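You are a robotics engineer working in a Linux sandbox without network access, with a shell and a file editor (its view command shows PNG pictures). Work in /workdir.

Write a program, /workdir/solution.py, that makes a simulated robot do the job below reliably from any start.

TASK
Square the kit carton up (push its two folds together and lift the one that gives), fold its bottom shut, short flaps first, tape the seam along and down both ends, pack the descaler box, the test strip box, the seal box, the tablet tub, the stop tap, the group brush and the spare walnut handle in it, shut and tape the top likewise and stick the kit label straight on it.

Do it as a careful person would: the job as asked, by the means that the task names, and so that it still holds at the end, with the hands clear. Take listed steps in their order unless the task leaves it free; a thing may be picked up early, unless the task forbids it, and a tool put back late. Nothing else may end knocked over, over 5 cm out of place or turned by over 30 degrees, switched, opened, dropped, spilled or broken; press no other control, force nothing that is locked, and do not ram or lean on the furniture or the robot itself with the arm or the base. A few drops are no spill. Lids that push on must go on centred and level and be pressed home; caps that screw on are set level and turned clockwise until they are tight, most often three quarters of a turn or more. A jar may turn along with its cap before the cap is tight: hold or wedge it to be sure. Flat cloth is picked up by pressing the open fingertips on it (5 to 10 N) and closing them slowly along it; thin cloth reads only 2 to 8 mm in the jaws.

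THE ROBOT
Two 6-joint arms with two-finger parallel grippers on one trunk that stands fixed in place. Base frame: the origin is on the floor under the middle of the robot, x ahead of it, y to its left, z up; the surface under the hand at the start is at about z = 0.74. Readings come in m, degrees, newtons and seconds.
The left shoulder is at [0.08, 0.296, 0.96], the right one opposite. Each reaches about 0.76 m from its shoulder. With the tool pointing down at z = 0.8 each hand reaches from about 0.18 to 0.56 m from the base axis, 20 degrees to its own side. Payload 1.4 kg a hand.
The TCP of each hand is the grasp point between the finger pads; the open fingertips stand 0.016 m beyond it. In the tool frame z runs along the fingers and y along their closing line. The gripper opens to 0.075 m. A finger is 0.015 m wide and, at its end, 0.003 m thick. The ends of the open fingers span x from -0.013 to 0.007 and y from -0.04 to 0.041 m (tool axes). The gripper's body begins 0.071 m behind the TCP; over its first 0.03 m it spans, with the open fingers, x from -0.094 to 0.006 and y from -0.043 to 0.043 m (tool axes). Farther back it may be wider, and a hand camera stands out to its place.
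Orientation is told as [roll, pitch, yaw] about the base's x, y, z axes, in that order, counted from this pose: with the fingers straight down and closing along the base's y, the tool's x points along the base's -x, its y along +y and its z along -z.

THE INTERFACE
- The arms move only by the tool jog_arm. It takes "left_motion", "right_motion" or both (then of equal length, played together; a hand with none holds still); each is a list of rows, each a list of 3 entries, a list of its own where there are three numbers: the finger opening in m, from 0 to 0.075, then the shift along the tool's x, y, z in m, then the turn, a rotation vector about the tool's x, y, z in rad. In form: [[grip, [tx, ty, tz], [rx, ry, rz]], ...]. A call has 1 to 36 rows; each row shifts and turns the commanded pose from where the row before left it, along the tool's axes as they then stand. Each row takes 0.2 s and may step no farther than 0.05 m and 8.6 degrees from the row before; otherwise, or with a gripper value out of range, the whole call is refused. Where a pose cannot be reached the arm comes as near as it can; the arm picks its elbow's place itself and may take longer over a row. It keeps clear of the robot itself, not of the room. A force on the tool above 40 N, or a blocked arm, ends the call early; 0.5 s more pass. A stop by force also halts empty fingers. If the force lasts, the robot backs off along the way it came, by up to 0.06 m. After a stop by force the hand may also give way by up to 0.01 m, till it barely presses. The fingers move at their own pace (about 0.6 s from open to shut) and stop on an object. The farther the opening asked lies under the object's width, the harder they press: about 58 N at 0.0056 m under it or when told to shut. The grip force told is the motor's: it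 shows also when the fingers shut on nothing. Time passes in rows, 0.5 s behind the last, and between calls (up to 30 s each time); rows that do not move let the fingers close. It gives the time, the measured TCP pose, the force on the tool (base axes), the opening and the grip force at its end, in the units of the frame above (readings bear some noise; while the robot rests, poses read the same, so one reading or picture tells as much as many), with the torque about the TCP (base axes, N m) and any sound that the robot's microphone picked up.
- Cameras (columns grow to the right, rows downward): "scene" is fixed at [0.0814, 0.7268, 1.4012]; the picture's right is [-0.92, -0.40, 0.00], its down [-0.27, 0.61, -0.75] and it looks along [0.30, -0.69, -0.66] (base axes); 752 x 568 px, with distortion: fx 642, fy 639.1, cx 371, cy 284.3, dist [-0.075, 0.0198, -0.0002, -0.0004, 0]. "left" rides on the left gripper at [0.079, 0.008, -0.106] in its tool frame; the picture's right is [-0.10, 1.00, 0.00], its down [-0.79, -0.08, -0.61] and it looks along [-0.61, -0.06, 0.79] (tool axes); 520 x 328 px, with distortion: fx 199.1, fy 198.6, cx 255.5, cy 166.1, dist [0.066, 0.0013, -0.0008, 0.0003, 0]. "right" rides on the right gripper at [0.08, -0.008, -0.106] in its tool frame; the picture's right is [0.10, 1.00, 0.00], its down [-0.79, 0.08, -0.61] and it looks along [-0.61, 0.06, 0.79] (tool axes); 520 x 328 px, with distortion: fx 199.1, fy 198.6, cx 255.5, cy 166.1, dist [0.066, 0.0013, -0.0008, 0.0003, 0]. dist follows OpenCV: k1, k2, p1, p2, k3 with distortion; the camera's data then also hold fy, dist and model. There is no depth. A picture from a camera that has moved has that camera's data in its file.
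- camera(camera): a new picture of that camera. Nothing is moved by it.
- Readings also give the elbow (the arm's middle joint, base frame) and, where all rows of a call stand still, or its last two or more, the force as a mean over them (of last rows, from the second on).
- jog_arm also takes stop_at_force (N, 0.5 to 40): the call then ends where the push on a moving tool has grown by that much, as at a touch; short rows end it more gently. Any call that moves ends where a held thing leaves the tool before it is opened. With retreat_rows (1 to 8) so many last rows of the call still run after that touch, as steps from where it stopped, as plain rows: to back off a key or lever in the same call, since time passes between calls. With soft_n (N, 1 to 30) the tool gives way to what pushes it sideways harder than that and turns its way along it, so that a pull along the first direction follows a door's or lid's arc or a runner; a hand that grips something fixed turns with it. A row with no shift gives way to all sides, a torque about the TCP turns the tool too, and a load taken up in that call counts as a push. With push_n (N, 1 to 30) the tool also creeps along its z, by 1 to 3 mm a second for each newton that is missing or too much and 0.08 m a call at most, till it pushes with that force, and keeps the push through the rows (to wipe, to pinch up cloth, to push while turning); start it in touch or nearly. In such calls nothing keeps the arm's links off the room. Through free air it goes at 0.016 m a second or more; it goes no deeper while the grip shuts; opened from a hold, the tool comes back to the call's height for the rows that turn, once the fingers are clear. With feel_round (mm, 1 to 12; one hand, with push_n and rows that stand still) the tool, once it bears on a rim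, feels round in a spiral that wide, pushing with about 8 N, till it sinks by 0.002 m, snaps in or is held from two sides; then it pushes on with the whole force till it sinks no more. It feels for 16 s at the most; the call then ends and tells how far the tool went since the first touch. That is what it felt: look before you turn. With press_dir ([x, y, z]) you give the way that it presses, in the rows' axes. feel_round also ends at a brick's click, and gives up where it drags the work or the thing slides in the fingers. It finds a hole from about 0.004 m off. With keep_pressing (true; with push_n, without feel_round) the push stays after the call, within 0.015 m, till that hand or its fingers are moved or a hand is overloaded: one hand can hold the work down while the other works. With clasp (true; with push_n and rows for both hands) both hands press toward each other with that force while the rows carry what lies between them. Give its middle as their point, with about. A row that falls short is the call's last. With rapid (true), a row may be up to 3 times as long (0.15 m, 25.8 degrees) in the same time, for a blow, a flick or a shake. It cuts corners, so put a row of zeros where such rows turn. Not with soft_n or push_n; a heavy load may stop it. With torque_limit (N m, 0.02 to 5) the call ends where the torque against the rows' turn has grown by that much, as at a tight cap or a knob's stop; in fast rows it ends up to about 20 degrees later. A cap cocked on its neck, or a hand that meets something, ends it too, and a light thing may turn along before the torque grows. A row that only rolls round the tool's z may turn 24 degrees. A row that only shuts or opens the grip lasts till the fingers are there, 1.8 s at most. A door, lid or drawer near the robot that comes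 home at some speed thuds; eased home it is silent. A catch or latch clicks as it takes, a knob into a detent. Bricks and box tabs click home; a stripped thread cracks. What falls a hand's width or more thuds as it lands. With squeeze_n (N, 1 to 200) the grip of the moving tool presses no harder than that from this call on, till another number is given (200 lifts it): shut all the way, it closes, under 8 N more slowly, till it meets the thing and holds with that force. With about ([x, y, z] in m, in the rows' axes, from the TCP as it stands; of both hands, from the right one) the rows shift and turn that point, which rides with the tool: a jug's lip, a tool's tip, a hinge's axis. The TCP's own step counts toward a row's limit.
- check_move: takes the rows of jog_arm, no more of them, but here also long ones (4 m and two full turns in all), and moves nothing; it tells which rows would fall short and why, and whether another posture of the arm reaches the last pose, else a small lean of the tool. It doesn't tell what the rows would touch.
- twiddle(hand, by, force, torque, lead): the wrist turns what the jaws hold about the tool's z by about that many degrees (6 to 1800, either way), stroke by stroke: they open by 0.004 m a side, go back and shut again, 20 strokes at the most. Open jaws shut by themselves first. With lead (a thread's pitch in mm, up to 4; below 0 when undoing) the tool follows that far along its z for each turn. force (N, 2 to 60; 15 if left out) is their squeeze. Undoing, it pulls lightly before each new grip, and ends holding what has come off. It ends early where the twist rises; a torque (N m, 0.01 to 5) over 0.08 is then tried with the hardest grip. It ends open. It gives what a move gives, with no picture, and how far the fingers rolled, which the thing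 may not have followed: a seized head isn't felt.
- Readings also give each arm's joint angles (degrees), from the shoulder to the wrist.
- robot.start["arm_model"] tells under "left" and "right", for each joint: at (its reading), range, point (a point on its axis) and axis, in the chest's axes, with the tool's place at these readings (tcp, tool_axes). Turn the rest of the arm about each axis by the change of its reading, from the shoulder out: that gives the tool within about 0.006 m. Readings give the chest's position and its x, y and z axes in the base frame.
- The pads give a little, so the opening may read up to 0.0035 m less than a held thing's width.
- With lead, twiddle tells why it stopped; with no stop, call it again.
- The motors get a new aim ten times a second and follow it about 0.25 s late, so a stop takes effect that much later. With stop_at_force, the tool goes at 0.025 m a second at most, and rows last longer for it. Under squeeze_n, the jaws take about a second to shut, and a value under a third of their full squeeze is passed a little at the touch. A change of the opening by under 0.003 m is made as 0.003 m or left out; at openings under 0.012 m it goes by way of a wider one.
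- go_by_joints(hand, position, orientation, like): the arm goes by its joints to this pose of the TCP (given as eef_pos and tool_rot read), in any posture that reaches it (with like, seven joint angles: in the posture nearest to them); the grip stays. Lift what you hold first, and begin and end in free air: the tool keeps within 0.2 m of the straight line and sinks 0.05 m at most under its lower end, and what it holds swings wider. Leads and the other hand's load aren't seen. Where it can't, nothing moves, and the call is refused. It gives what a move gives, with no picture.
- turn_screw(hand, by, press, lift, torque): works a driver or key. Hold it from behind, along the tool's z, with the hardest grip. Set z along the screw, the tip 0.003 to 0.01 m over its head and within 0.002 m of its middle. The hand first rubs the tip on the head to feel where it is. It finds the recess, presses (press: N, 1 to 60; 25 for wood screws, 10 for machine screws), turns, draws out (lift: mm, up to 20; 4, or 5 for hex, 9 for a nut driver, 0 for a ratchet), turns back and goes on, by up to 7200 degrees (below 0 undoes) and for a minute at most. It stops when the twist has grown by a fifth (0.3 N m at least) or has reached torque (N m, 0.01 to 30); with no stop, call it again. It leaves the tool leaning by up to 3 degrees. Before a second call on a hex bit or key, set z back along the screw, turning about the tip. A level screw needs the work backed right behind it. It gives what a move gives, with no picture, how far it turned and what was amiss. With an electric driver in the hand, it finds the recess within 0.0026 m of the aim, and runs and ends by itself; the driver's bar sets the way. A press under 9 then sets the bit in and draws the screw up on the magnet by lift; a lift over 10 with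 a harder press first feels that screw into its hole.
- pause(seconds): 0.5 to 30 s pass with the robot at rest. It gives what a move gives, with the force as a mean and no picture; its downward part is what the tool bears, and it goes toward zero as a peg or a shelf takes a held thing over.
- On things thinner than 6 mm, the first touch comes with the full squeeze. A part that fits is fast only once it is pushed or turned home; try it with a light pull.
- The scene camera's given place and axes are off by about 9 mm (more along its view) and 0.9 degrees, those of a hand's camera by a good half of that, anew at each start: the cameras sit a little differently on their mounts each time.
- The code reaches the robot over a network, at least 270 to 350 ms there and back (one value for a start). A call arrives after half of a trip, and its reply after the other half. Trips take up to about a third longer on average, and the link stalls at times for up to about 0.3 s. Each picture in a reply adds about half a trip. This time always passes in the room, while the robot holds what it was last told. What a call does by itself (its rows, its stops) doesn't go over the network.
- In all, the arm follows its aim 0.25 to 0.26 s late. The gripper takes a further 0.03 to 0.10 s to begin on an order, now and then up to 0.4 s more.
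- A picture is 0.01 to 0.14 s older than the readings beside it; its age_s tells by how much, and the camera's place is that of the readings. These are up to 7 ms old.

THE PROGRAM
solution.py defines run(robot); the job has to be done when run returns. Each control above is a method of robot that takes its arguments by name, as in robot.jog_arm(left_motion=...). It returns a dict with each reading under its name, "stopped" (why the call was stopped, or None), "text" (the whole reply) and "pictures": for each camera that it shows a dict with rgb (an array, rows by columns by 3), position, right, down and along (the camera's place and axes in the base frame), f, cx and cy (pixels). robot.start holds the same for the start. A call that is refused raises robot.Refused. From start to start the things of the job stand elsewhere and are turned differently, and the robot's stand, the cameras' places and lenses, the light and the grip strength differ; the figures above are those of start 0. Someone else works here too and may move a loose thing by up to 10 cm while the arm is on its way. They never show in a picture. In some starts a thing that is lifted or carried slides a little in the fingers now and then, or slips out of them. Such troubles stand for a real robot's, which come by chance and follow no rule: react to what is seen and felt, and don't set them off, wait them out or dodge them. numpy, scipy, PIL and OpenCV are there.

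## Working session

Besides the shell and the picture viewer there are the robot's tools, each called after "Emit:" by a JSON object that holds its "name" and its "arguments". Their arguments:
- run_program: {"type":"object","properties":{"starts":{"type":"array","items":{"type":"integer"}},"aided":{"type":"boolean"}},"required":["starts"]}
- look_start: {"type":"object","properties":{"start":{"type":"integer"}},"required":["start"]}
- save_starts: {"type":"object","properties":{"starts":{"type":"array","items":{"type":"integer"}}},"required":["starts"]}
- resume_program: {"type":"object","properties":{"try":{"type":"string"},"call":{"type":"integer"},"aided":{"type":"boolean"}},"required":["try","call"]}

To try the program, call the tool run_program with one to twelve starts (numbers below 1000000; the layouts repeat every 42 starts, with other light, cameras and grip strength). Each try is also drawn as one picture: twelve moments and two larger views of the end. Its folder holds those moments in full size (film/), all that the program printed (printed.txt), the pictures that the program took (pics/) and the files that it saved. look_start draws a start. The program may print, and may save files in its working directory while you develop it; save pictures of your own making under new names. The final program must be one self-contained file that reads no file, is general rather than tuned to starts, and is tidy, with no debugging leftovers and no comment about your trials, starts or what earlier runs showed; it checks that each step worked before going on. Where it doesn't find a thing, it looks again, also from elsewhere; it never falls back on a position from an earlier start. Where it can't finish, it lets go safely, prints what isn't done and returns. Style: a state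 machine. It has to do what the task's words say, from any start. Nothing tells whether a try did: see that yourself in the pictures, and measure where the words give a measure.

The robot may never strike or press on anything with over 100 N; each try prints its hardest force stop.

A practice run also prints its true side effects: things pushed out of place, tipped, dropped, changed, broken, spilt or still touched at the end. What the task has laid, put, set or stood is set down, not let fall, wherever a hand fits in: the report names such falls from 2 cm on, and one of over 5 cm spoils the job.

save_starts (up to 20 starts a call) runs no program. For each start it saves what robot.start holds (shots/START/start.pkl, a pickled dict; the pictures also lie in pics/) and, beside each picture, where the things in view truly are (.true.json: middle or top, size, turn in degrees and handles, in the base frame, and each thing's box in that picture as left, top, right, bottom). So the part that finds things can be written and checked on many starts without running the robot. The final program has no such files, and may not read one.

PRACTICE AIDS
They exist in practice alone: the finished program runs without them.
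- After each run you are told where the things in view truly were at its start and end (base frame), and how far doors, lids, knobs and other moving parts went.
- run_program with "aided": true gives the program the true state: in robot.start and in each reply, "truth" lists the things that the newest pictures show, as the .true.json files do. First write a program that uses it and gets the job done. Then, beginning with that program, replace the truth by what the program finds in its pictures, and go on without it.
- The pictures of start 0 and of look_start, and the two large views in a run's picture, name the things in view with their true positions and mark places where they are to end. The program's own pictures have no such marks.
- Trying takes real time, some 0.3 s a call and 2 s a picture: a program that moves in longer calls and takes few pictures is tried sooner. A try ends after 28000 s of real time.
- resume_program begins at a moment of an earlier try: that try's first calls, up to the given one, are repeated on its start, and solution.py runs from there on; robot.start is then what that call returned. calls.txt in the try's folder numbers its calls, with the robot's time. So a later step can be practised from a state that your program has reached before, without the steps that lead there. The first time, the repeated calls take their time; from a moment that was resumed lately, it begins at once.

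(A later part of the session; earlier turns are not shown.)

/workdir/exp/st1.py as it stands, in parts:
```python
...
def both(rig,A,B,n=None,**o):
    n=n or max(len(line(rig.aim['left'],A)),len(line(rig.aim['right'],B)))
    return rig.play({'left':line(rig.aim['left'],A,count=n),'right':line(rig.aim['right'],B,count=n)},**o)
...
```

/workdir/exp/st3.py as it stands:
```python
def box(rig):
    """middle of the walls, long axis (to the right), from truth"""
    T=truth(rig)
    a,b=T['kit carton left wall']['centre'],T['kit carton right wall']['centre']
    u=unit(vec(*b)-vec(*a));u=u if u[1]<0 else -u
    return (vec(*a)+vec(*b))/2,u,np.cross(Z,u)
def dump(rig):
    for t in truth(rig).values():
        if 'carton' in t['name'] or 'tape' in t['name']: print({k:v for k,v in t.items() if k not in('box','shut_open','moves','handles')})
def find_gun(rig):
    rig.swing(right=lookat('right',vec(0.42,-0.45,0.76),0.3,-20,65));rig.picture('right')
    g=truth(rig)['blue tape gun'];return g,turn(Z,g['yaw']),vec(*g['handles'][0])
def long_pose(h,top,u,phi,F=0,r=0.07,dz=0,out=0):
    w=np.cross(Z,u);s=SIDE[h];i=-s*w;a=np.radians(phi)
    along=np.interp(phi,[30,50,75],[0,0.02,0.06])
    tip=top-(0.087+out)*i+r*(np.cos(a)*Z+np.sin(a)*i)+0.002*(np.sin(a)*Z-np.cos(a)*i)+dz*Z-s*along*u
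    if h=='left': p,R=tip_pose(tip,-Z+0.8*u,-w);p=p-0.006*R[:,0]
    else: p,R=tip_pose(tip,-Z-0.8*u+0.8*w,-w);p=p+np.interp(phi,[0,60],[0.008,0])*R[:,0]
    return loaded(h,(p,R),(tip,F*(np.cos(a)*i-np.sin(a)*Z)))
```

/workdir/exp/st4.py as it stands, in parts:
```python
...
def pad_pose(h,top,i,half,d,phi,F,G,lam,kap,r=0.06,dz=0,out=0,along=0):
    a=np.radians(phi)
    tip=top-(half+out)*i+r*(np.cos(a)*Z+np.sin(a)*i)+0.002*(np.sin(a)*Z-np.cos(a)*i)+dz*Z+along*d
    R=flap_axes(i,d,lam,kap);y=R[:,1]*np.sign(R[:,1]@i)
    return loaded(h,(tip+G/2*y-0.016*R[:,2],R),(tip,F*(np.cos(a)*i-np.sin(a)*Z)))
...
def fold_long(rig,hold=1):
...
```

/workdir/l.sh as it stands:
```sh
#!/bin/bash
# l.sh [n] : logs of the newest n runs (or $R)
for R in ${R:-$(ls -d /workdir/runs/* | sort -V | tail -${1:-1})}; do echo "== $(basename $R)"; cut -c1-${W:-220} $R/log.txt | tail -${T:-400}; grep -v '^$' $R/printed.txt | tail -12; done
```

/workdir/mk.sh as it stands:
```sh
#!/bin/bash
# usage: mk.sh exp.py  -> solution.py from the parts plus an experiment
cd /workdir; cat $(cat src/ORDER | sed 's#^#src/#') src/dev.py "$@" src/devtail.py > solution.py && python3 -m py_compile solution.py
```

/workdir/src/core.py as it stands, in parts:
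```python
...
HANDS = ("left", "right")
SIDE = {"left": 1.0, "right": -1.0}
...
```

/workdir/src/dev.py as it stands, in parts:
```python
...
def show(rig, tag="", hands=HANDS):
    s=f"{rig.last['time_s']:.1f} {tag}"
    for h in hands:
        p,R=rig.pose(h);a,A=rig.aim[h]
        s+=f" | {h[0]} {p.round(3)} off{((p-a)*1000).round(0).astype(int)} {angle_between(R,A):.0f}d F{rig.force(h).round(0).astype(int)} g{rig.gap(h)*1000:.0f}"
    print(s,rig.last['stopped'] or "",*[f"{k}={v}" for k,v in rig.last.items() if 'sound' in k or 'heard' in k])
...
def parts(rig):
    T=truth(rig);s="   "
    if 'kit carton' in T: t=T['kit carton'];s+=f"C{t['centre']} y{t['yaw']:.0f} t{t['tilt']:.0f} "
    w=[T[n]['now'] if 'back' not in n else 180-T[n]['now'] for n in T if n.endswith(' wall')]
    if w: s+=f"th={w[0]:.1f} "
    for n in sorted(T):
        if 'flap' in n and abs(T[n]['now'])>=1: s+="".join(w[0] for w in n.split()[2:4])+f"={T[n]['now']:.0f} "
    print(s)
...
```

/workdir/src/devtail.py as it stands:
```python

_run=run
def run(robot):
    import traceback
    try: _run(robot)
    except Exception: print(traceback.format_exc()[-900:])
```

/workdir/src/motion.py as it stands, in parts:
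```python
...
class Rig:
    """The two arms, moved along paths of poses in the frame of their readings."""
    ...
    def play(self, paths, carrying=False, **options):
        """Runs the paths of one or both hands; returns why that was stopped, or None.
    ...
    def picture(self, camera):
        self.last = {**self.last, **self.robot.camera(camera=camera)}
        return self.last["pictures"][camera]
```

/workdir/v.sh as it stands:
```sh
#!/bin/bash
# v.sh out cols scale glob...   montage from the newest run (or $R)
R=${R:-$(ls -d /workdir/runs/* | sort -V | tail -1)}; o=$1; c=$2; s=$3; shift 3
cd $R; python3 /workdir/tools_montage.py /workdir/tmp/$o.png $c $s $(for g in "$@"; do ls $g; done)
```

```bash
cd /workdir
ls runs | head -60; ls exp tmp; cat tmp/gunreach.py; cat tools_montage.py crop.py
```

```text
002_start1
003_start6
004_start6
005_start6
006_start6
007_start6
008_start6
009_start6
010_start6
011_start132
011_start48
011_start6
011_start90
012_start6
013_start6
014_start6
015_start14
016_start14
017_start14
018_start14
019_start14
020_start14
021_start14
022_start2
023_start14
024_start14
025_start14
026_start14
027_start14
028_start14
029_start14
030_start14
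031_start14
032_start14
033_start14
034_start14
035_start14
036_start14
037_start14
038_start14
039_start14
040_start14
041_start14
042_start14
043_start14
044_start14
045_start14
046_start14
047_start14
048_start14
049_start14
exp:
e1.py
e10.py
e11.py
e12.py
e13.py
e14.py
e15.py
e16.py
e17.py
e18.py
e19.py
e2.py
e20.py
e21.py
e22.py
e23.py
e24.py
e25.py
e26.py
e3.py
e4.py
e5.py
e6.py
e7.py
e8.py
e9.py
st1.py
st2.py
st3.py
st4.py

tmp:
a.png
b.png
clasp.py
gunreach.py
lay.png
m1.png
m2.png
m3.png
pinr.py
exec(open('src/core.py').read())
roller=vec(0.235,-0.033,0)
def gun(p,alpha,az,t,flip):
    t=np.radians(t);z=vec(np.sin(t),0,-np.cos(t));x=flip*vec(-np.cos(t),0,-np.sin(t));Rt=np.column_stack([x,np.cross(z,x),z]); pt=vec(0.025,0,-0.006)
    u=heading(az);a=np.radians(alpha)
    xg=-(np.cos(a)*u+np.sin(a)*Z);zg=vec(-u[1],u[0],0)
    G=np.column_stack([xg,np.cross(zg,xg),zg])
    return p+G@(pt-roller),G@Rt
import sys
res=[]
for hand in ('right',):
 for flip in (1,-1):
  for az in range(0,360,22):
   for t in (-30,0,30,55):
    best=None
    for cx in (0.39,):
      for cy in (-0.2,-0.1,0,0.1):
        S=[];clear=9
        for top in (0.926,0.841):
            c=vec(cx,cy,top);u=heading(az)
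            for p,A in ((c-0.135*u-0.05*Z,(92,105,120)),(c-0.125*u+0.012*Z,(92,105,75)),(c+0.012*Z,(60,75,90)),(c+0.12*u+0.012*Z,(45,60,75)),(c+0.135*u-0.04*Z,(15,30)),(c+0.135*u-0.04*Z,(55,))):
                k,a=max((slack(hand,*gun(p,a,az,t,flip)),a) for a in A);S.append(k);P=gun(p,a,az,t,flip)
                w=P[0]-P[1]@WRIST_TO_TCP;clear=min(clear,w[0],P[0][0])
                if k<-20: break
            if k<-20: break
        b=(round(min(S)),hand,flip,az,t,cx,cy,round(float(clear),2),np.round(S).astype(int).tolist())
        if best is None or b>best: best=b
    res.append(best)
res.sort(reverse=True)
for r in res[:30]: print(r)
import sys,cv2,numpy as np
def montage(files,cols,out,scale=1.0,labels=None):
    ims=[cv2.imread(f) if isinstance(f,str) else f for f in files]
    ims=[cv2.resize(i,None,fx=scale,fy=scale,interpolation=cv2.INTER_AREA if scale<1 else cv2.INTER_CUBIC) for i in ims]
    h=max(i.shape[0] for i in ims);w=max(i.shape[1] for i in ims)
    rows=(len(ims)+cols-1)//cols
    M=np.zeros((rows*h,cols*w,3),np.uint8)
    for k,i in enumerate(ims):
        r,c=divmod(k,cols)
        M[r*h:r*h+i.shape[0],c*w:c*w+i.shape[1]]=i
        lab=labels[k] if labels else (files[k][-28:] if isinstance(files[k],str) else str(k))
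        cv2.putText(M,lab,(c*w+4,r*h+14),0,0.45,(0,255,255),1)
    cv2.imwrite(out,M)
if __name__=='__main__':
    montage(sys.argv[4:],int(sys.argv[2]),sys.argv[1],float(sys.argv[3]))
import sys,cv2,glob,os,json,numpy as np
from tools_montage import montage
# crop.py out cols scale x y z halfwidth_m glob...   crop round a world point in each picture
out,cols,scale=sys.argv[1],int(sys.argv[2]),float(sys.argv[3]);P=np.array(list(map(float,sys.argv[4:7])));hw=float(sys.argv[7])
R=os.environ.get('R') or sorted(glob.glob('/workdir/runs/*'),key=lambda s:int(os.path.basename(s).split('_')[0]))[-1]
ims=[];labs=[]
for g in sys.argv[8:]:
  for f in sorted(glob.glob(R+'/pics/'+g+'.png'),key=lambda s:int(os.path.basename(s).split('_')[0])):
    if os.path.basename(f).startswith('000'): continue
    c=json.load(open(f[:-4]+'.json'));im=cv2.imread(f)
    d=P-c['position'];z=d@c['along'];x=int(c['cx']+c['f']*(d@c['right'])/z);y=int(c['cy']+c['f']*(d@c['down'])/z);r=max(20,min(260,int(abs(c['f']*hw/z))))
    x=int(np.clip(x,0,im.shape[1]));y=int(np.clip(y,0,im.shape[0]))
    B=cv2.copyMakeBorder(im,300,300,300,300,0)[300+y-r*3//4:300+y+r*3//4,300+x-r:300+x+r]
    if 'scene' not in f and c['down'][2]>0: B=cv2.rotate(B,cv2.ROTATE_180)
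    ims.append(cv2.resize(B,(400,300),interpolation=cv2.INTER_CUBIC));labs.append(os.path.basename(f)[:-4])
montage(ims,cols,'/workdir/tmp/'+out+'.png',scale,labs)
```

```bash
cd /workdir && ls runs/00[3-9]*/pics runs/04[456]*/pics | tr '\n' ' '; cat exp/e22.py exp/e23.py exp/e24.py | head -90
```

```text
runs/003_start6/pics: 000_left.json 000_left.png 000_right.json 000_right.png 000_scene.json 000_scene.png 014_scene.json 014_scene.png  runs/004_start6/pics: 000_left.json 000_left.png 000_right.json 000_right.png 000_scene.json 000_scene.png 002_left.json 002_left.png 005_left.json 005_left.png 007_left.json 007_left.png 009_left.json 009_left.png 012_left.json 012_left.png 014_left.json 014_left.png 017_right.json 017_right.png 019_right.json 019_right.png 022_right.json 022_right.png 024_right.json 024_right.png 027_right.json 027_right.png 042_right.json 042_right.png 062_scene.json 062_scene.png  runs/005_start6/pics: 000_left.json 000_left.png 000_right.json 000_right.png 000_scene.json 000_scene.png 004_left.json 004_left.png 005_right.json 005_right.png 007_scene.json 007_scene.png 012_scene.json 012_scene.png 017_scene.json 017_scene.png 020_scene.json 020_scene.png 024_scene.json 024_scene.png  runs/006_start6/pics: 004_right.json 004_right.png 006_right.json 006_right.png 011_left.json 011_left.png 012_right.json 012_right.png 013_scene.json 013_scene.png 019_left.json 019_left.png 021_left.json 021_left.png 023_left.json 023_left.png 026_left.json 026_left.png 027_scene.json 027_scene.png  runs/007_start6/pics: 000_left.json 000_left.png 000_right.json 000_right.png 000_scene.json 000_scene.png 009_left.json 009_left.png 014_left.json 014_left.png 016_left.json 016_left.png 019_left.json 019_left.png 021_left.json 021_left.png 024_left.json 024_left.png 026_left.json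 026_left.png 027_scene.json 027_scene.png 029_left.json 029_left.png 030_scene.json 030_scene.png  runs/008_start6/pics: 000_left.json 000_left.png 000_right.json 000_right.png 000_scene.json 000_scene.png 006_scene.json 006_scene.png 016_scene.json 016_scene.png 020_scene.json 020_scene.png 026_scene.json 026_scene.png 032_scene.json 032_scene.png 039_scene.json 039_scene.png  runs/009_start6/pics: 000_left.json 000_left.png 000_right.json 000_right.png 000_scene.json 000_scene.png 017_scene.json 017_scene.png 021_scene.json 021_scene.png 027_scene.json 027_scene.png 034_scene.json 034_scene.png 041_scene.json 041_scene.png  runs/044_start14/pics: 000_left.json 000_left.png 000_right.json 000_right.png 000_scene.json 000_scene.png 001_scene.json 001_scene.png  runs/045_start14/pics: 000_left.json 000_left.png 000_right.json 000_right.png 000_scene.json 000_scene.png 001_scene.json 001_scene.png 003_right.json 003_right.png 006_right.json 006_right.png 008_right.json 008_right.png 011_right.json 011_right.png 013_right.json 013_right.png  runs/046_start14/pics: 000_left.json 000_left.png 000_right.json 000_right.png 000_scene.json 000_scene.png 002_right.json 002_right.png 006_right.json 006_right.png 011_right.json 011_right.png 016_right.json 016_right.png 021_right.json 021_right.png def run(robot):
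    rig=Rig(robot)
    def chk(A,B):
        rows={}
        for h,P in zip(HANDS,(A,B)):
            p,R=rig.aim[h];rows[h+'_motion']=[[0.0,(R.T@(P[0]-p)).tolist(),rotvec(R.T@P[1]).tolist()]]
        return robot.check_move(**rows)
    rig.grip={h:0.0 for h in HANDS}
    rig.swing(**{h:(vec(0.38,0.15*SIDE[h],0.95),DOWN) for h in HANDS})
    for y in (0.08,0.07,0.05):
        r=chk((vec(0.38,y,0.95),DOWN),(vec(0.38,-y,0.95),DOWN));print(y,r.keys(),r['text'][:400])
    # show the right hand to the left camera from several sides
    T=vec(0.4,-0.08,0.9)
    rig.swing(left=lookat('left',T+0.1*Z,0.33,-90,15),right=(T,DOWN));rig.picture('left')
    rig.swing(right=(T,turn(Z,90)@DOWN));rig.picture('left')
    rig.set_grip('right',0.075);rig.picture('left');rig.picture('scene')
def campose(cam,target,az,off=24):
    v=unit(target-cam);R=tool_axes(v,-heading(az)-0.3*Z)@turn(Y,37.7-off+0)
    R=tool_axes(v,-heading(az)-0.3*Z)@turn(Y,37.7+off)
    return cam-R@vec(0.08,0,-0.106),R
def run(robot):
    rig=Rig(robot)
    g,G,hp=find_gun(rig);print(g)
    nose=hp+G@vec(0.232,-0.02,0.02)
    for d,az,off in ((vec(0,0,0.12),-20,5),(vec(0.03,0.0,0.12),-20,0),(vec(-0.02,0.09,0.09),-75,0),(vec(-0.07,0.05,0.1),-40,5)):
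        P=campose(nose+d,nose,az,off);print(P[0],slack('right',*P))
        rig.swing(right=(P[0]+0.03*Z,P[1]));rig.move('right',P);rig.picture('right');show(rig,'',['right'])
        rig.move('right',(P[0]+0.03*Z,P[1]))
def run(robot):
    rig=Rig(robot);rig.picture('scene')
    c,u,w=box(rig);u=heading(front(rig)[1]);top=c+0.051*Z
    P=lambda h,*a,**k:long_pose(h,top,u,*a,**k)
    rig.grip={h:0.0 for h in HANDS}
    rig.play({h:line(rig.aim[h],(rig.aim[h][0]+0.05*Z-0.05*SIDE[h]*u,rig.aim[h][1])) for h in HANDS})
    rig.swing(**{h:P(h,0,dz=0.05,out=0.03) for h in HANDS})
    both(rig,*[P(h,0,out=0.025) for h in HANDS]);show(rig,'ready');parts(rig)
    t=0;Ff=lambda a:np.interp(a,[0,15],[1,7])
    for goal,k,hold in ((0,1,0),(15,1,0),(30,1,0),(50,1,0),(70,1,0),(90,1,0.5),(35,0,0),(90,1,30),(35,0,0)):
        A=np.linspace(t,goal,int(abs(goal-t)/6)+2)[1:];t=goal
        rig.play({h:[P(h,a,F=k*Ff(a)) for a in A] for h in HANDS});show(rig,f'phi {goal}');parts(rig)
        if theta(rig)<60: break
        if hold: rig.picture('scene');robot.pause(seconds=hold)
    rig.swing(**{h:(vec(0.36,0.25*SIDE[h],1.0),DOWN) for h in HANDS})
    rig.picture('scene');parts(rig);rig.last=robot.pause(seconds=20);parts(rig)
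```

```bash
cd /workdir && R=runs/045_start14 ./v.sh a 2 1.5 pics/003_right.png pics/006_right.png pics/008_right.png pics/011_right.png; R=runs/007_start6 ./v.sh b 3 1 'pics/0[012][1-9]_left.png'
```

```text
(no output)
```

View /workdir/tmp/a.png

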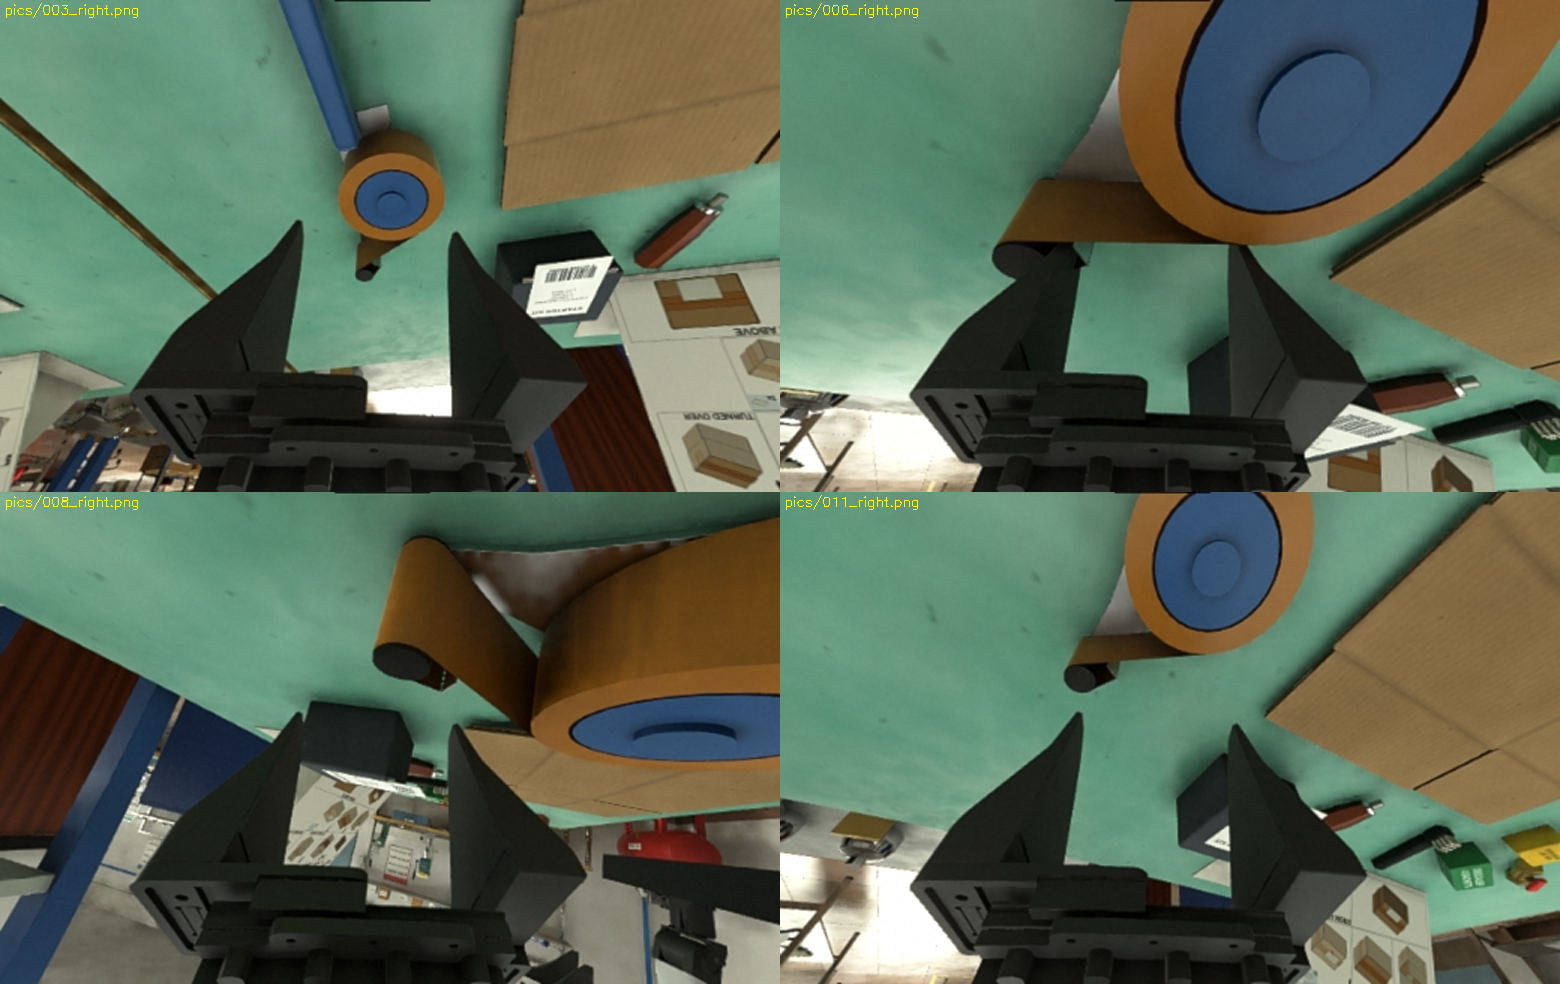

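View /workdir/tmp/b.png

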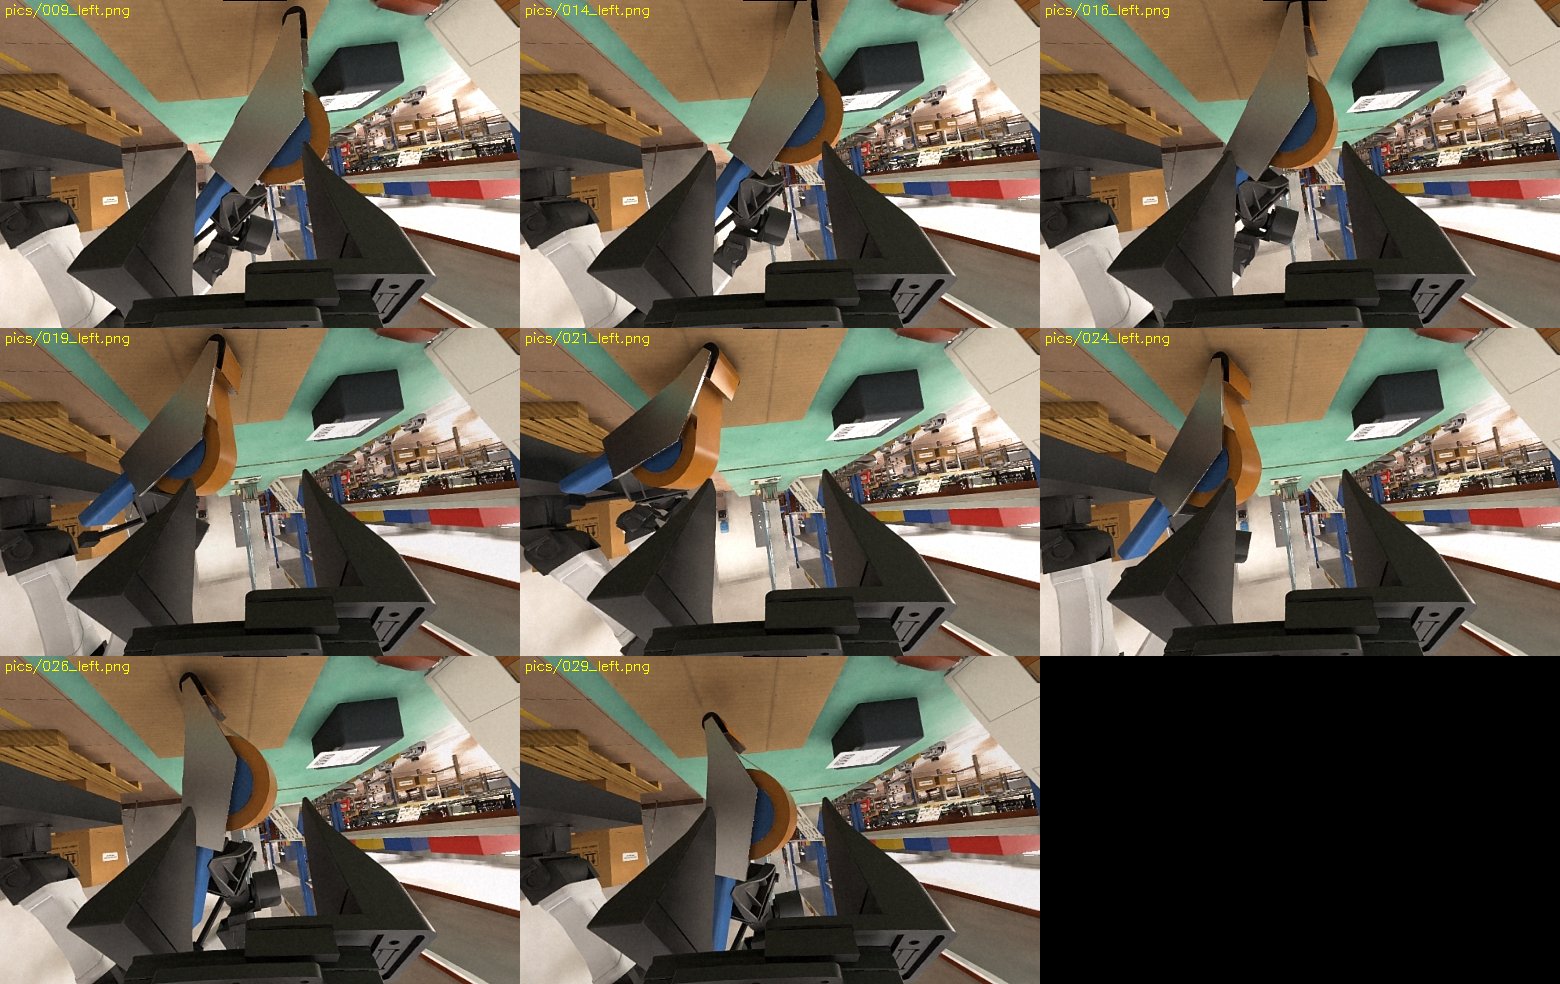

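```bash
cd /workdir && cat > exp/e27.py <<'E'
def fold_short(rig,kap=12,top_goal=150):
    c,u,w=box(rig);top=c+0.047*Z;G=0.045;rig.grip={h:G for h in HANDS}
    P=lambda h,phi,F=0,**k:pad_pose(h,top,SIDE[h]*u,0.120,w,phi,F,G,np.interp(phi,[0,60,90,120,150],[15,22,22,15,5]),kap,**k)
    both(rig,*[P(h,0,out=0.012) for h in HANDS]);show(rig,'ready');parts(rig)
    t=0;Ff=lambda a:np.interp(a,[0,15,90,150],[1,5.5,6,10])
    for goal,k,hold in ((15,1,0),(45,1,0),(90,1,0),(120,1,0),(135,1,0),(top_goal,1,4),(75,0,0)):
        A=np.linspace(t,goal,int(abs(goal-t)/6)+2)[1:];t=goal
        rig.play({h:[P(h,a,F=k*Ff(a)) for a in A] for h in HANDS});show(rig,f'phi {goal}');parts(rig)
        if hold: rig.picture('scene');rig.last=rig.robot.pause(seconds=hold);parts(rig)
    both(rig,*[P(h,70,dz=0.06,out=0.04) for h in HANDS]);parts(rig)
def run(robot):
    rig=Rig(robot);rig.picture('scene')
    fold_short(rig);rig.picture('scene')
    fold_long(rig,4);rig.picture('scene')
E
./mk.sh exp/st1.py exp/st3.py exp/st4.py exp/e27.py
```

```text
(no output)
```

Emit:
{"name": "resume_program", "arguments": {"try": "runs/048_start14", "call": 60, "aided": true}}

```text
start 14: the program ran to its end; ended at 183 s after 26 calls; force stops 0; side effects: none; picture: runs/050_start14/film.png
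truly, at the start (base frame, m): kit carton middle [0.415, -0.025, 0.742], turned -90.0 degrees; descaler box middle [0.626, 0.173, 0.757], turned 66.0 degrees; kit carton inside top [0.37, -0.025, 0.828], turned -90.0 degrees; test strip box middle [0.344, 0.323, 0.751], turned -66.0 degrees; seal box middle [0.538, 0.19, 0.753], turned -97.0 degrees; tablet tub middle [0.43, 0.33, 0.759], turned 130.0 degrees; stop tap middle [0.59, 0.268, 0.758], turned 49.0 degrees; group brush middle [0.644, 0.07, 0.755], turned -170.0 degrees; spare walnut handle middle [0.637, -0.099, 0.754], turned 162.0 degrees; kit label middle [0.645, -0.25, 0.815], turned -90.0 degrees; kit carton back bottom flap middle [0.321, -0.195, 0.752], turned to 0.0 degrees (shut 90.0, open 0.0); kit carton front bottom flap middle [0.321, -0.025, 0.742], turned to 0.0 degrees (shut 90.0, open 0.0); kit carton left bottom flap middle [0.325, 0.01, 0.749], turned to 0.0 degrees (shut 90.0, open 0.0); kit carton right bottom flap middle [0.325, -0.23, 0.745], turned to -0.0 degrees (shut 90.0, open 0.0); kit carton back wall middle [0.415, -0.195, 0.752], turned to 178.0 degrees (shut 90.0, open 0.0); kit carton left wall middle [0.415, 0.01, 0.749], turned to 2.0 degrees (shut 90.0, open 0.0)
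truly, at the end (base frame, m): kit carton middle [0.301, -0.054, 0.876], turned -49.0 degrees; descaler box middle [0.626, 0.173, 0.757], turned 66.0 degrees; kit carton inside top [0.367, 0.003, 0.921], turned -49.0 degrees; test strip box middle [0.344, 0.323, 0.751], turned -66.0 degrees; tablet tub middle [0.442, 0.302, 0.766], turned -177.0 degrees; stop tap middle [0.59, 0.268, 0.758], turned 49.0 degrees; group brush middle [0.644, 0.07, 0.755], turned -170.0 degrees; spare walnut handle middle [0.637, -0.099, 0.754], turned 162.0 degrees; kit label middle [0.645, -0.25, 0.815], turned -90.0 degrees; kit carton front bottom flap middle [0.302, -0.053, 0.97], turned to 1.4 degrees (shut 90.0, open 0.0); kit carton back bottom flap middle [0.437, 0.054, 0.97], turned to 0.5 degrees (shut 90.0, open 0.0); kit carton back wall middle [0.437, 0.054, 0.876], turned to 92.2 degrees (shut 90.0, open 0.0); kit carton right bottom flap middle [0.424, -0.062, 0.942], turned to 63.9 degrees (shut 90.0, open 0.0); kit carton left bottom flap middle [0.316, 0.059, 0.92], turned to 93.8 degrees (shut 90.0, open 0.0); kit carton left wall middle [0.29, 0.093, 0.876], turned to 87.8 degrees (shut 90.0, open 0.0); kit carton right wall middle [0.448, -0.092, 0.876], turned to 87.8 degrees (shut 90.0, open 0.0)
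truly, parts that move: kit carton back bottom flap turns from 90 (shut) to 0 (open) degrees: 0 at the start, -2.3 to 7.5 on the way, 0.5 at the end; kit carton front bottom flap turns from 90 (shut) to 0 (open) degrees: 0 at the start, -1.4 to 10.1 on the way, 1.4 at the end; kit carton left bottom flap turns from 90 (shut) to 0 (open) degrees: 0 at the start, -0.6 to 156.8 on the way, 93.8 at the end; kit carton right bottom flap turns from 90 (shut) to 0 (open) degrees: -0 at the start, -1.3 to 109.6 on the way, 63.9 at the end; kit carton back wall turns from 90 (shut) to 0 (open) degrees: 178 at the start, 89.1 to 178 on the way, 92.2 at the end; kit carton left wall turns from 90 (shut) to 0 (open) degrees: 2 at the start, 2 to 90.9 on the way, 87.8 at the end; kit carton right wall turns from 90 (shut) to 0 (open) degrees: 89.9 at the start, 87.7 to 90.9 on the way, 87.8 at the end; kit carton right top flap turns from 90 (shut) to 0 (open) degrees: -0 at the start, -0 to -0 on the way, -0 at the end
```

```bash
cd /workdir && ./l.sh; ./v.sh a 2 0.9 'pics/0[0-9][0-9]_scene.png'; ls runs/050*/pics
```

```text
== 050_start14
135.3 ready | l [0.306 0.099 1.005] off[1 2 1] 1d F[ 3 -3  2] g45 | r [ 0.443 -0.096  1.003] off[10  2 -1] 3d F[-8 -3 -5] g45 
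   C[0.299, -0.045, 0.876] y-57 t90 th=89.9 rb=-1 
136.8 phi 15 | l [0.325 0.072 1.007] off[-15  21  -8] 6d F[-4  5  0] g45 | r [ 0.42  -0.07   1.002] off[ 21 -16  -2] 5d F[ 6 -2  3] g45 
   C[0.296, -0.048, 0.876] y-59 t90 th=90.5 lb=12 rb=11 
138.9 phi 45 | l [0.337 0.052 0.996] off[-7 12  7] 2d F[-2  2  5] g45 | r [ 0.408 -0.054  0.99 ] off[ 19 -14   9] 6d F[ 0 -4  5] g45 
   C[0.296, -0.048, 0.876] y-59 t90 th=90.5 lb=40 rb=37 
141.5 phi 90 | l [0.347 0.036 0.947] off[ 16 -15  21] 6d F[-2  1  4] g44 | r [ 0.402 -0.041  0.966] off[12  3 37] 6d F[ 0 -1 12] g45 
   C[0.297, -0.047, 0.876] y-59 t90 th=90.5 bb=1 bt=1 lb=98 rb=72 
143.7 phi 120 | l [0.343 0.049 0.915] off[ 33 -28  27] 11d F[ 1 -1  7] g44 | r [ 0.421 -0.043  0.95 ] off[19 23 57] 11d F[-5 -1 14] g44 
   C[0.303, -0.039, 0.876] y-58 t90 th=88.9 bt=8 lb=131 rb=89 
145.2 phi 135 | l [0.334 0.055 0.908] off[ 37 -39  31] 14d F[ 3 -3 11] g44 | r [ 0.428 -0.046  0.944] off[16 36 63] 13d F[-5  2 19] g44 
   C[0.303, -0.039, 0.876] y-58 t90 th=88.9 bb=-2 lb=144 rb=99 
146.7 phi 150 | l [0.324 0.059 0.903] off[ 41 -54  31] 18d F[ 8 -7 14] g44 | r [ 0.432 -0.05   0.94 ] off[ 9 50 65] 15d F[-8  4 18] g44 
   C[0.303, -0.039, 0.876] y-58 t90 th=88.9 bb=-2 fb=-1 lb=156 rb=110 
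   C[0.303, -0.039, 0.876] y-58 t90 th=88.8 bb=-2 fb=-1 lb=157 rb=110 
156.3 phi 75 | l [0.342 0.042 0.96 ] off[-1  2 -4] 1d F[-1  0 -2] g45 | r [ 0.398 -0.042  0.966] off[ 3 -3  2] 2d F[-4 -2 -1] g45 
   C[0.291, -0.036, 0.876] y-59 t90 th=88.2 bb=-2 fb=-1 lb=94 rb=72 
!! reach right 2 3 -3.2 [ 0.417 -0.075  1.028] [23.7891 41.4295 38.2831 91.1502 66.7192 -5.0867]
   C[0.291, -0.036, 0.876] y-59 t90 th=88.2 bb=-2 fb=-1 lb=94 rb=65 
162.4 ready | l [0.479 0.079 1.004] off[8 1 2] 3d F[-2  1  0] g0 | r [ 0.257 -0.064  1.001] off[ 0 -1  1] 1d F[ 0 -1  1] g0 
   C[0.291, -0.036, 0.876] y-59 t90 th=88.2 bb=-2 bt=1 fb=-1 lb=94 rb=65 
163.7 phi 0 | l [0.445 0.062 1.004] off[5 2 2] 2d F[9 0 2] g0 | r [ 0.286 -0.05   1.   ] off[-1 -5 -4] 1d F[-2 -2 -1] g0 
   C[0.293, -0.036, 0.876] y-58 t90 th=88.1 bb=1 bt=1 fb=1 lb=94 rb=65 
165.3 phi 15 | l [0.433 0.062 0.996] off[35 21 -5] 9d F[2 6 0] g0 | r [ 0.293 -0.05   0.985] off[-30 -17 -30] 9d F[-8 -6  0] g0 
   C[0.295, -0.039, 0.876] y-51 t90 th=90.9 bb=8 bt=1 fb=3 lb=94 rb=65 
167.1 phi 30 | l [0.437 0.065 0.983] off[49 26 -3] 12d F[14  5  4] g0 | r [ 0.297 -0.049  0.978] off[-32 -17 -17] 8d F[-10  -7   4] g0 
   C[0.297, -0.038, 0.876] y-50 t90 th=90.2 bb=6 bt=2 fb=5 ft=-1 lb=94 rb=65 
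168.8 phi 50 | l [0.437 0.073 0.958] off[59 27 -3] 14d F[11  7  3] g0 | r [ 0.303 -0.053  0.959] off[-29 -13  -2] 6d F[-10  -7  13] g0 
   C[0.301, -0.041, 0.876] y-45 t90 th=88.1 bb=1 bt=4 fb=10 ft=-2 lb=94 rb=65 
170.5 phi 70 | l [0.431 0.085 0.941] off[60 22  5] 14d F[12  5  6] g0 | r [ 0.313 -0.058  0.95 ] off[-19   0  21] 4d F[-10  -8  16] g0 
   C[0.31, -0.044, 0.876] y-41 t90 th=87.8 bt=6 fb=9 ft=-4 lb=94 rb=64 
172.3 phi 90 | l [0.435 0.092 0.938] off[61 11 25] 15d F[10  6 10] g0 | r [ 0.317 -0.055  0.944] off[-9 20 45] 9d F[-11  -6  21] g0 
   C[0.315, -0.038, 0.876] y-41 t90 th=87.8 bt=10 fb=8 ft=-9 lb=94 rb=64 
180.9 phi 35 | l [0.438 0.079 0.968] off[ 24  35 -23] 10d F[-1  8 -4] g0 | r [ 0.31  -0.054  0.971] off[ -4 -25 -19] 7d F[-4 -7  1] g0 
   C[0.315, -0.045, 0.891] y-43 t86 th=87.7 fb=10 ft=-2 lb=94 rb=64 
   C[0.301, -0.054, 0.876] y-49 t90 th=87.8 fb=1 lb=94 rb=64 
085_scene.json
085_scene.png
094_scene.json
094_scene.png
099_scene.json
099_scene.png
109_scene.json
109_scene.png
114_scene.json
114_scene.png
```

```bash
cd /workdir && python3 crop.py a 3 1.3 0.37 0 0.98 0.25 '085_scene' '094_scene' '099_scene' '109_scene' '114_scene'
```

```text
(no output)
```

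View /workdir/tmp/a.png

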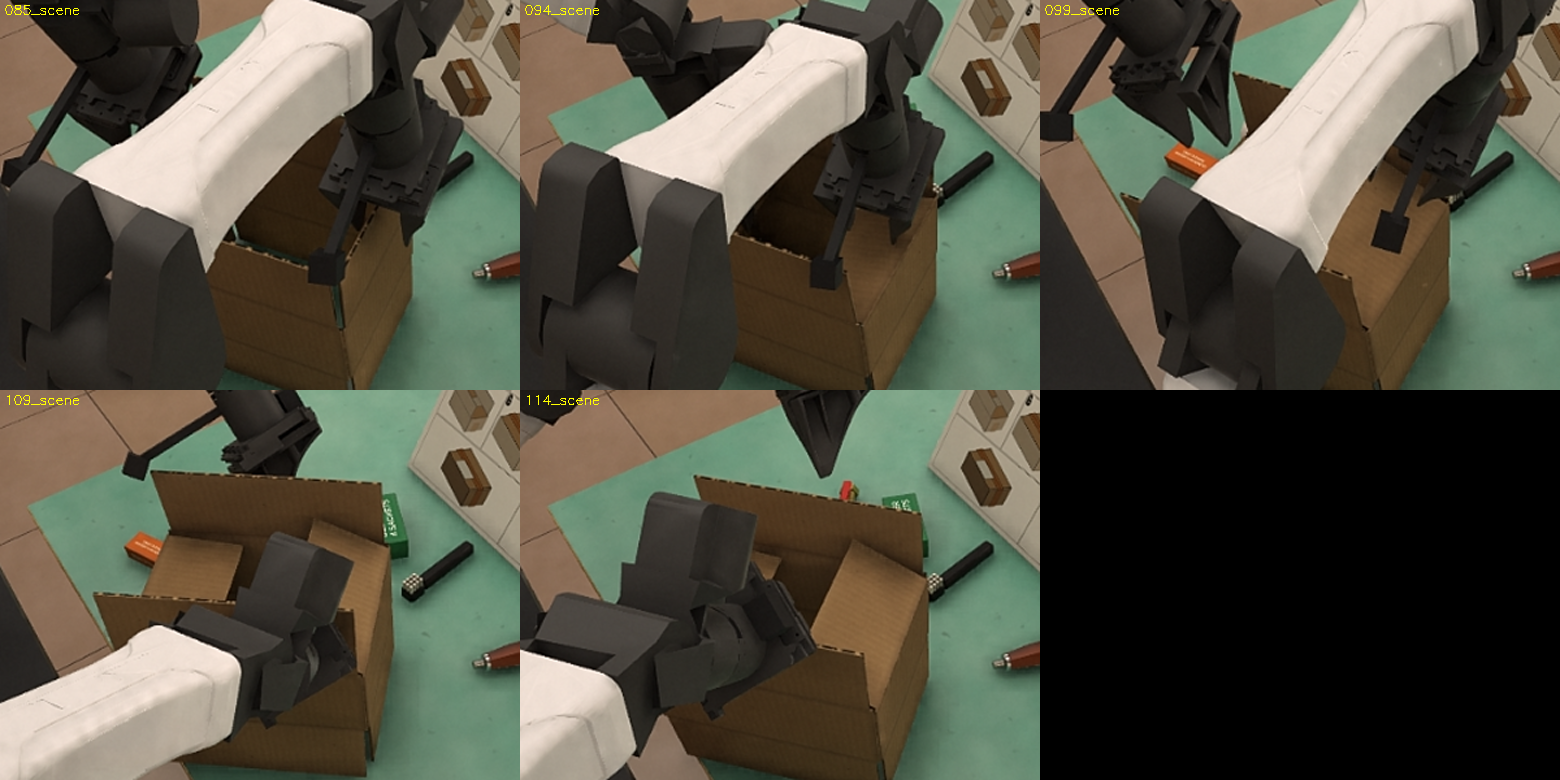

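```bash
cd /workdir && sed -i 's/kap,\*\*k)$/kap,along=np.interp(phi,[0,45],[0,-0.028]),**k)/' exp/e27.py && sed -i 's/\[1,5.5,6,10\]/[1,5.5,5.5,8.5]/' exp/e27.py && grep -n along exp/e27.py && ./mk.sh exp/st1.py exp/st3.py exp/st4.py exp/e27.py
```

```text
3:    P=lambda h,phi,F=0,**k:pad_pose(h,top,SIDE[h]*u,0.120,w,phi,F,G,np.interp(phi,[0,60,90,120,150],[15,22,22,15,5]),kap,along=np.interp(phi,[0,45],[0,-0.028]),**k)
```

Emit:
{"name": "resume_program", "arguments": {"try": "runs/048_start14", "call": 60, "aided": true}}

```text
start 14: the program ran to its end; ended at 182 s after 26 calls; force stops 0; side effects: none; picture: runs/051_start14/film.png
truly, at the start (base frame, m): kit carton middle [0.415, -0.025, 0.742], turned -90.0 degrees; descaler box middle [0.626, 0.173, 0.757], turned 66.0 degrees; kit carton inside top [0.37, -0.025, 0.828], turned -90.0 degrees; test strip box middle [0.344, 0.323, 0.751], turned -66.0 degrees; seal box middle [0.538, 0.19, 0.753], turned -97.0 degrees; tablet tub middle [0.43, 0.33, 0.759], turned 130.0 degrees; stop tap middle [0.59, 0.268, 0.758], turned 49.0 degrees; group brush middle [0.644, 0.07, 0.755], turned -170.0 degrees; spare walnut handle middle [0.637, -0.099, 0.754], turned 162.0 degrees; kit label middle [0.645, -0.25, 0.815], turned -90.0 degrees; kit carton back bottom flap middle [0.321, -0.195, 0.752], turned to 0.0 degrees (shut 90.0, open 0.0); kit carton front bottom flap middle [0.321, -0.025, 0.742], turned to 0.0 degrees (shut 90.0, open 0.0); kit carton left bottom flap middle [0.325, 0.01, 0.749], turned to 0.0 degrees (shut 90.0, open 0.0); kit carton right bottom flap middle [0.325, -0.23, 0.745], turned to -0.0 degrees (shut 90.0, open 0.0); kit carton back wall middle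 [0.415, -0.195, 0.752], turned to 178.0 degrees (shut 90.0, open 0.0); kit carton left wall middle [0.415, 0.01, 0.749], turned to 2.0 degrees (shut 90.0, open 0.0)
truly, at the end (base frame, m): kit carton middle [0.323, -0.049, 0.876], turned -35.0 degrees; descaler box middle [0.626, 0.173, 0.757], turned 66.0 degrees; kit carton inside top [0.372, 0.022, 0.921], turned -35.0 degrees; test strip box middle [0.344, 0.323, 0.751], turned -66.0 degrees; seal box middle [0.54, 0.21, 0.753], turned -94.0 degrees; tablet tub middle [0.442, 0.302, 0.766], turned -177.0 degrees; stop tap middle [0.59, 0.268, 0.758], turned 49.0 degrees; group brush middle [0.644, 0.07, 0.755], turned -170.0 degrees; spare walnut handle middle [0.637, -0.099, 0.754], turned 162.0 degrees; kit label middle [0.645, -0.25, 0.815], turned -90.0 degrees; kit carton front bottom flap middle [0.323, -0.048, 0.97], turned to 1.4 degrees (shut 90.0, open 0.0); kit carton back bottom flap middle [0.408, 0.061, 0.953], turned to 52.4 degrees (shut 90.0, open 0.0); kit carton right bottom flap middle [0.441, -0.024, 0.918], turned to 96.5 degrees (shut 90.0, open 0.0); kit carton back wall middle [0.427, 0.089, 0.876], turned to 92.3 degrees (shut 90.0, open 0.0); kit carton left bottom flap middle [0.31, 0.064, 0.92], turned to 94.8 degrees (shut 90.0, open 0.0); kit carton right wall middle [0.475, -0.05, 0.876], turned to 87.7 degrees (shut 90.0, open 0.0)
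truly, parts that move: kit carton back bottom flap turns from 90 (shut) to 0 (open) degrees: 0 at the start, -1.7 to 90.4 on the way, 52.4 at the end; kit carton front bottom flap turns from 90 (shut) to 0 (open) degrees: 0 at the start, -1 to 8.9 on the way, 1.4 at the end; kit carton left bottom flap turns from 90 (shut) to 0 (open) degrees: 0 at the start, -0.6 to 158.1 on the way, 94.8 at the end; kit carton right bottom flap turns from 90 (shut) to 0 (open) degrees: -0 at the start, -1.3 to 159.9 on the way, 96.5 at the end; kit carton back wall turns from 90 (shut) to 0 (open) degrees: 178 at the start, 88.1 to 178 on the way, 92.3 at the end; kit carton left wall turns from 90 (shut) to 0 (open) degrees: 2 at the start, 2 to 91.9 on the way, 91.9 at the end; kit carton right wall turns from 90 (shut) to 0 (open) degrees: 89.9 at the start, 87.7 to 91.9 on the way, 87.7 at the end; kit carton right top flap turns from 90 (shut) to 0 (open) degrees: -0 at the start, -0 to -0 on the way, -0 at the end
```

```bash
cd /workdir && ./l.sh
```

```text
== 051_start14
135.3 ready | l [0.306 0.099 1.005] off[1 2 1] 1d F[ 3 -3  2] g45 | r [ 0.443 -0.096  1.003] off[10  2 -1] 3d F[-8 -3 -5] g45 
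   C[0.299, -0.045, 0.876] y-57 t90 th=89.9 rb=-1 
136.8 phi 15 | l [0.318 0.067 1.008] off[-14  21  -8] 6d F[-4  7  0] g45 | r [ 0.409 -0.077  1.002] off[ 18 -17  -3] 5d F[ 6 -2  3] g45 
   C[0.288, -0.05, 0.876] y-60 t90 th=90.1 lb=13 rb=11 
138.9 phi 45 | l [0.319 0.04  0.995] off[-1 15  6] 2d F[0 2 6] g45 | r [ 0.388 -0.072  0.99 ] off[ 22 -15   7] 7d F[ 5 -2  8] g45 
   C[0.278, -0.056, 0.876] y-60 t90 th=90.9 lb=43 rb=29 
141.4 phi 90 | l [0.326 0.024 0.948] off[ 17 -11  20] 6d F[0 2 3] g44 | r [ 0.376 -0.056  0.947] off[ 9  3 15] 3d F[1 0 6] g45 
   C[0.278, -0.056, 0.876] y-60 t90 th=91.0 lb=97 rb=98 
143.6 phi 120 | l [0.318 0.034 0.915] off[ 27 -25  25] 10d F[ 1 -1  8] g44 | r [ 0.38  -0.067  0.912] off[ 3 10 15] 4d F[-2  1  3] g45 
   C[0.276, -0.056, 0.876] y-60 t90 th=91.2 bb=-2 lb=131 rb=144 
145.1 phi 135 | l [0.308 0.038 0.908] off[ 28 -36  29] 13d F[ 3 -4 10] g44 | r [ 0.378 -0.076  0.904] off[-8 15 19] 5d F[-3  2  8] g45 
   C[0.273, -0.058, 0.875] y-60 t90 th=90.7 bb=-2 fb=1 lb=143 rb=155 
146.6 phi 150 | l [0.299 0.041 0.902] off[ 31 -51  29] 16d F[ 4 -6 10] g44 | r [ 0.378 -0.084  0.9  ] off[-18  23  22] 7d F[-5  4 12] g44 
   C[0.27, -0.059, 0.874] y-60 t89 th=87.7 bb=-2 fb=2 lb=158 rb=160 
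   C[0.269, -0.06, 0.874] y-60 t89 th=87.7 fb=2 lb=158 rb=160 
156.0 phi 75 | l [0.318 0.027 0.96 ] off[-1  2 -3] 1d F[ 0  0 -3] g45 | r [ 0.372 -0.057  0.962] off[ 0 -2 -2] 1d F[-1 -1 -1] g45 
   C[0.28, -0.053, 0.876] y-60 t90 th=87.7 bb=-1 fb=-1 lb=100 rb=101 
   C[0.28, -0.053, 0.876] y-60 t90 th=87.7 bb=-1 fb=-1 lb=100 rb=101 
161.9 ready | l [0.461 0.06  1.004] off[0 3 3] 0d F[ 5 -2  2] g0 | r [ 0.246 -0.082  1.001] off[ 0 -2  1] 0d F[0 2 2] g0 
   C[0.28, -0.053, 0.876] y-60 t90 th=87.7 bb=-1 fb=-1 ft=2 lb=100 rb=101 
163.0 phi 0 | l [0.434 0.042 1.004] off[4 2 2] 1d F[ 9 -1  3] g0 | r [ 0.275 -0.068  0.999] off[-2 -4 -4] 1d F[-4 -3 -2] g0 
   C[0.282, -0.053, 0.876] y-59 t90 th=87.7 bb=3 fb=1 ft=1 lb=100 rb=101 
164.5 phi 15 | l [0.412 0.037 1.001] off[25 14  0] 6d F[11  1  5] g0 | r [ 0.287 -0.065  0.988] off[-25 -14 -27] 8d F[-7 -5 -1] g0 
   C[0.287, -0.054, 0.876] y-54 t90 th=87.7 bb=22 bt=1 fb=9 lb=100 rb=101 
166.1 phi 30 | l [0.4   0.03  0.989] off[23 10  3] 5d F[7 3 4] g0 | r [ 0.292 -0.066  0.971] off[-26 -16 -24] 8d F[-4 -3  1] g0 
   C[0.293, -0.053, 0.876] y-53 t90 th=87.7 bb=41 bt=2 fb=6 lb=100 rb=101 
167.8 phi 50 | l [0.389 0.031 0.968] off[21  4  9] 5d F[8 1 4] g0 | r [ 0.306 -0.066  0.956] off[-15  -8  -6] 4d F[-8 -5  3] g0 
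   C[0.305, -0.052, 0.876] y-45 t90 th=87.7 bb=66 bt=2 fb=7 lb=95 rb=97 
169.5 phi 70 | l [0.378 0.04  0.951] off[17 -5 16] 5d F[4 0 4] g0 | r [ 0.318 -0.065  0.951] off[-4 10 21] 4d F[-4 -2  9] g0 
   C[0.315, -0.049, 0.876] y-40 t90 th=89.4 bb=82 bt=4 fb=4 ft=-4 lb=95 rb=97 
171.2 phi 90 | l [0.372 0.049 0.94 ] off[  9 -13  27] 6d F[ 3 -1  8] g0 | r [ 0.315 -0.093  0.902] off[0 0 1] 0d F[ 0  0 -1] g0 
   C[0.318, -0.049, 0.876] y-39 t90 th=91.9 bb=90 bt=3 fb=1 ft=-1 lb=95 rb=97 
179.8 phi 35 | l [0.403 0.026 0.993] off[-1  2  2] 0d F[-7  2 -2] g0 | r [ 0.304 -0.05   0.987] off[ 1 -2 -3] 1d F[-1 -1 -1] g0 
   C[0.323, -0.049, 0.876] y-35 t90 th=87.7 bb=53 fb=1 lb=95 rb=96 
   C[0.323, -0.049, 0.876] y-35 t90 th=87.7 bb=52 fb=1 lb=95 rb=96 
```

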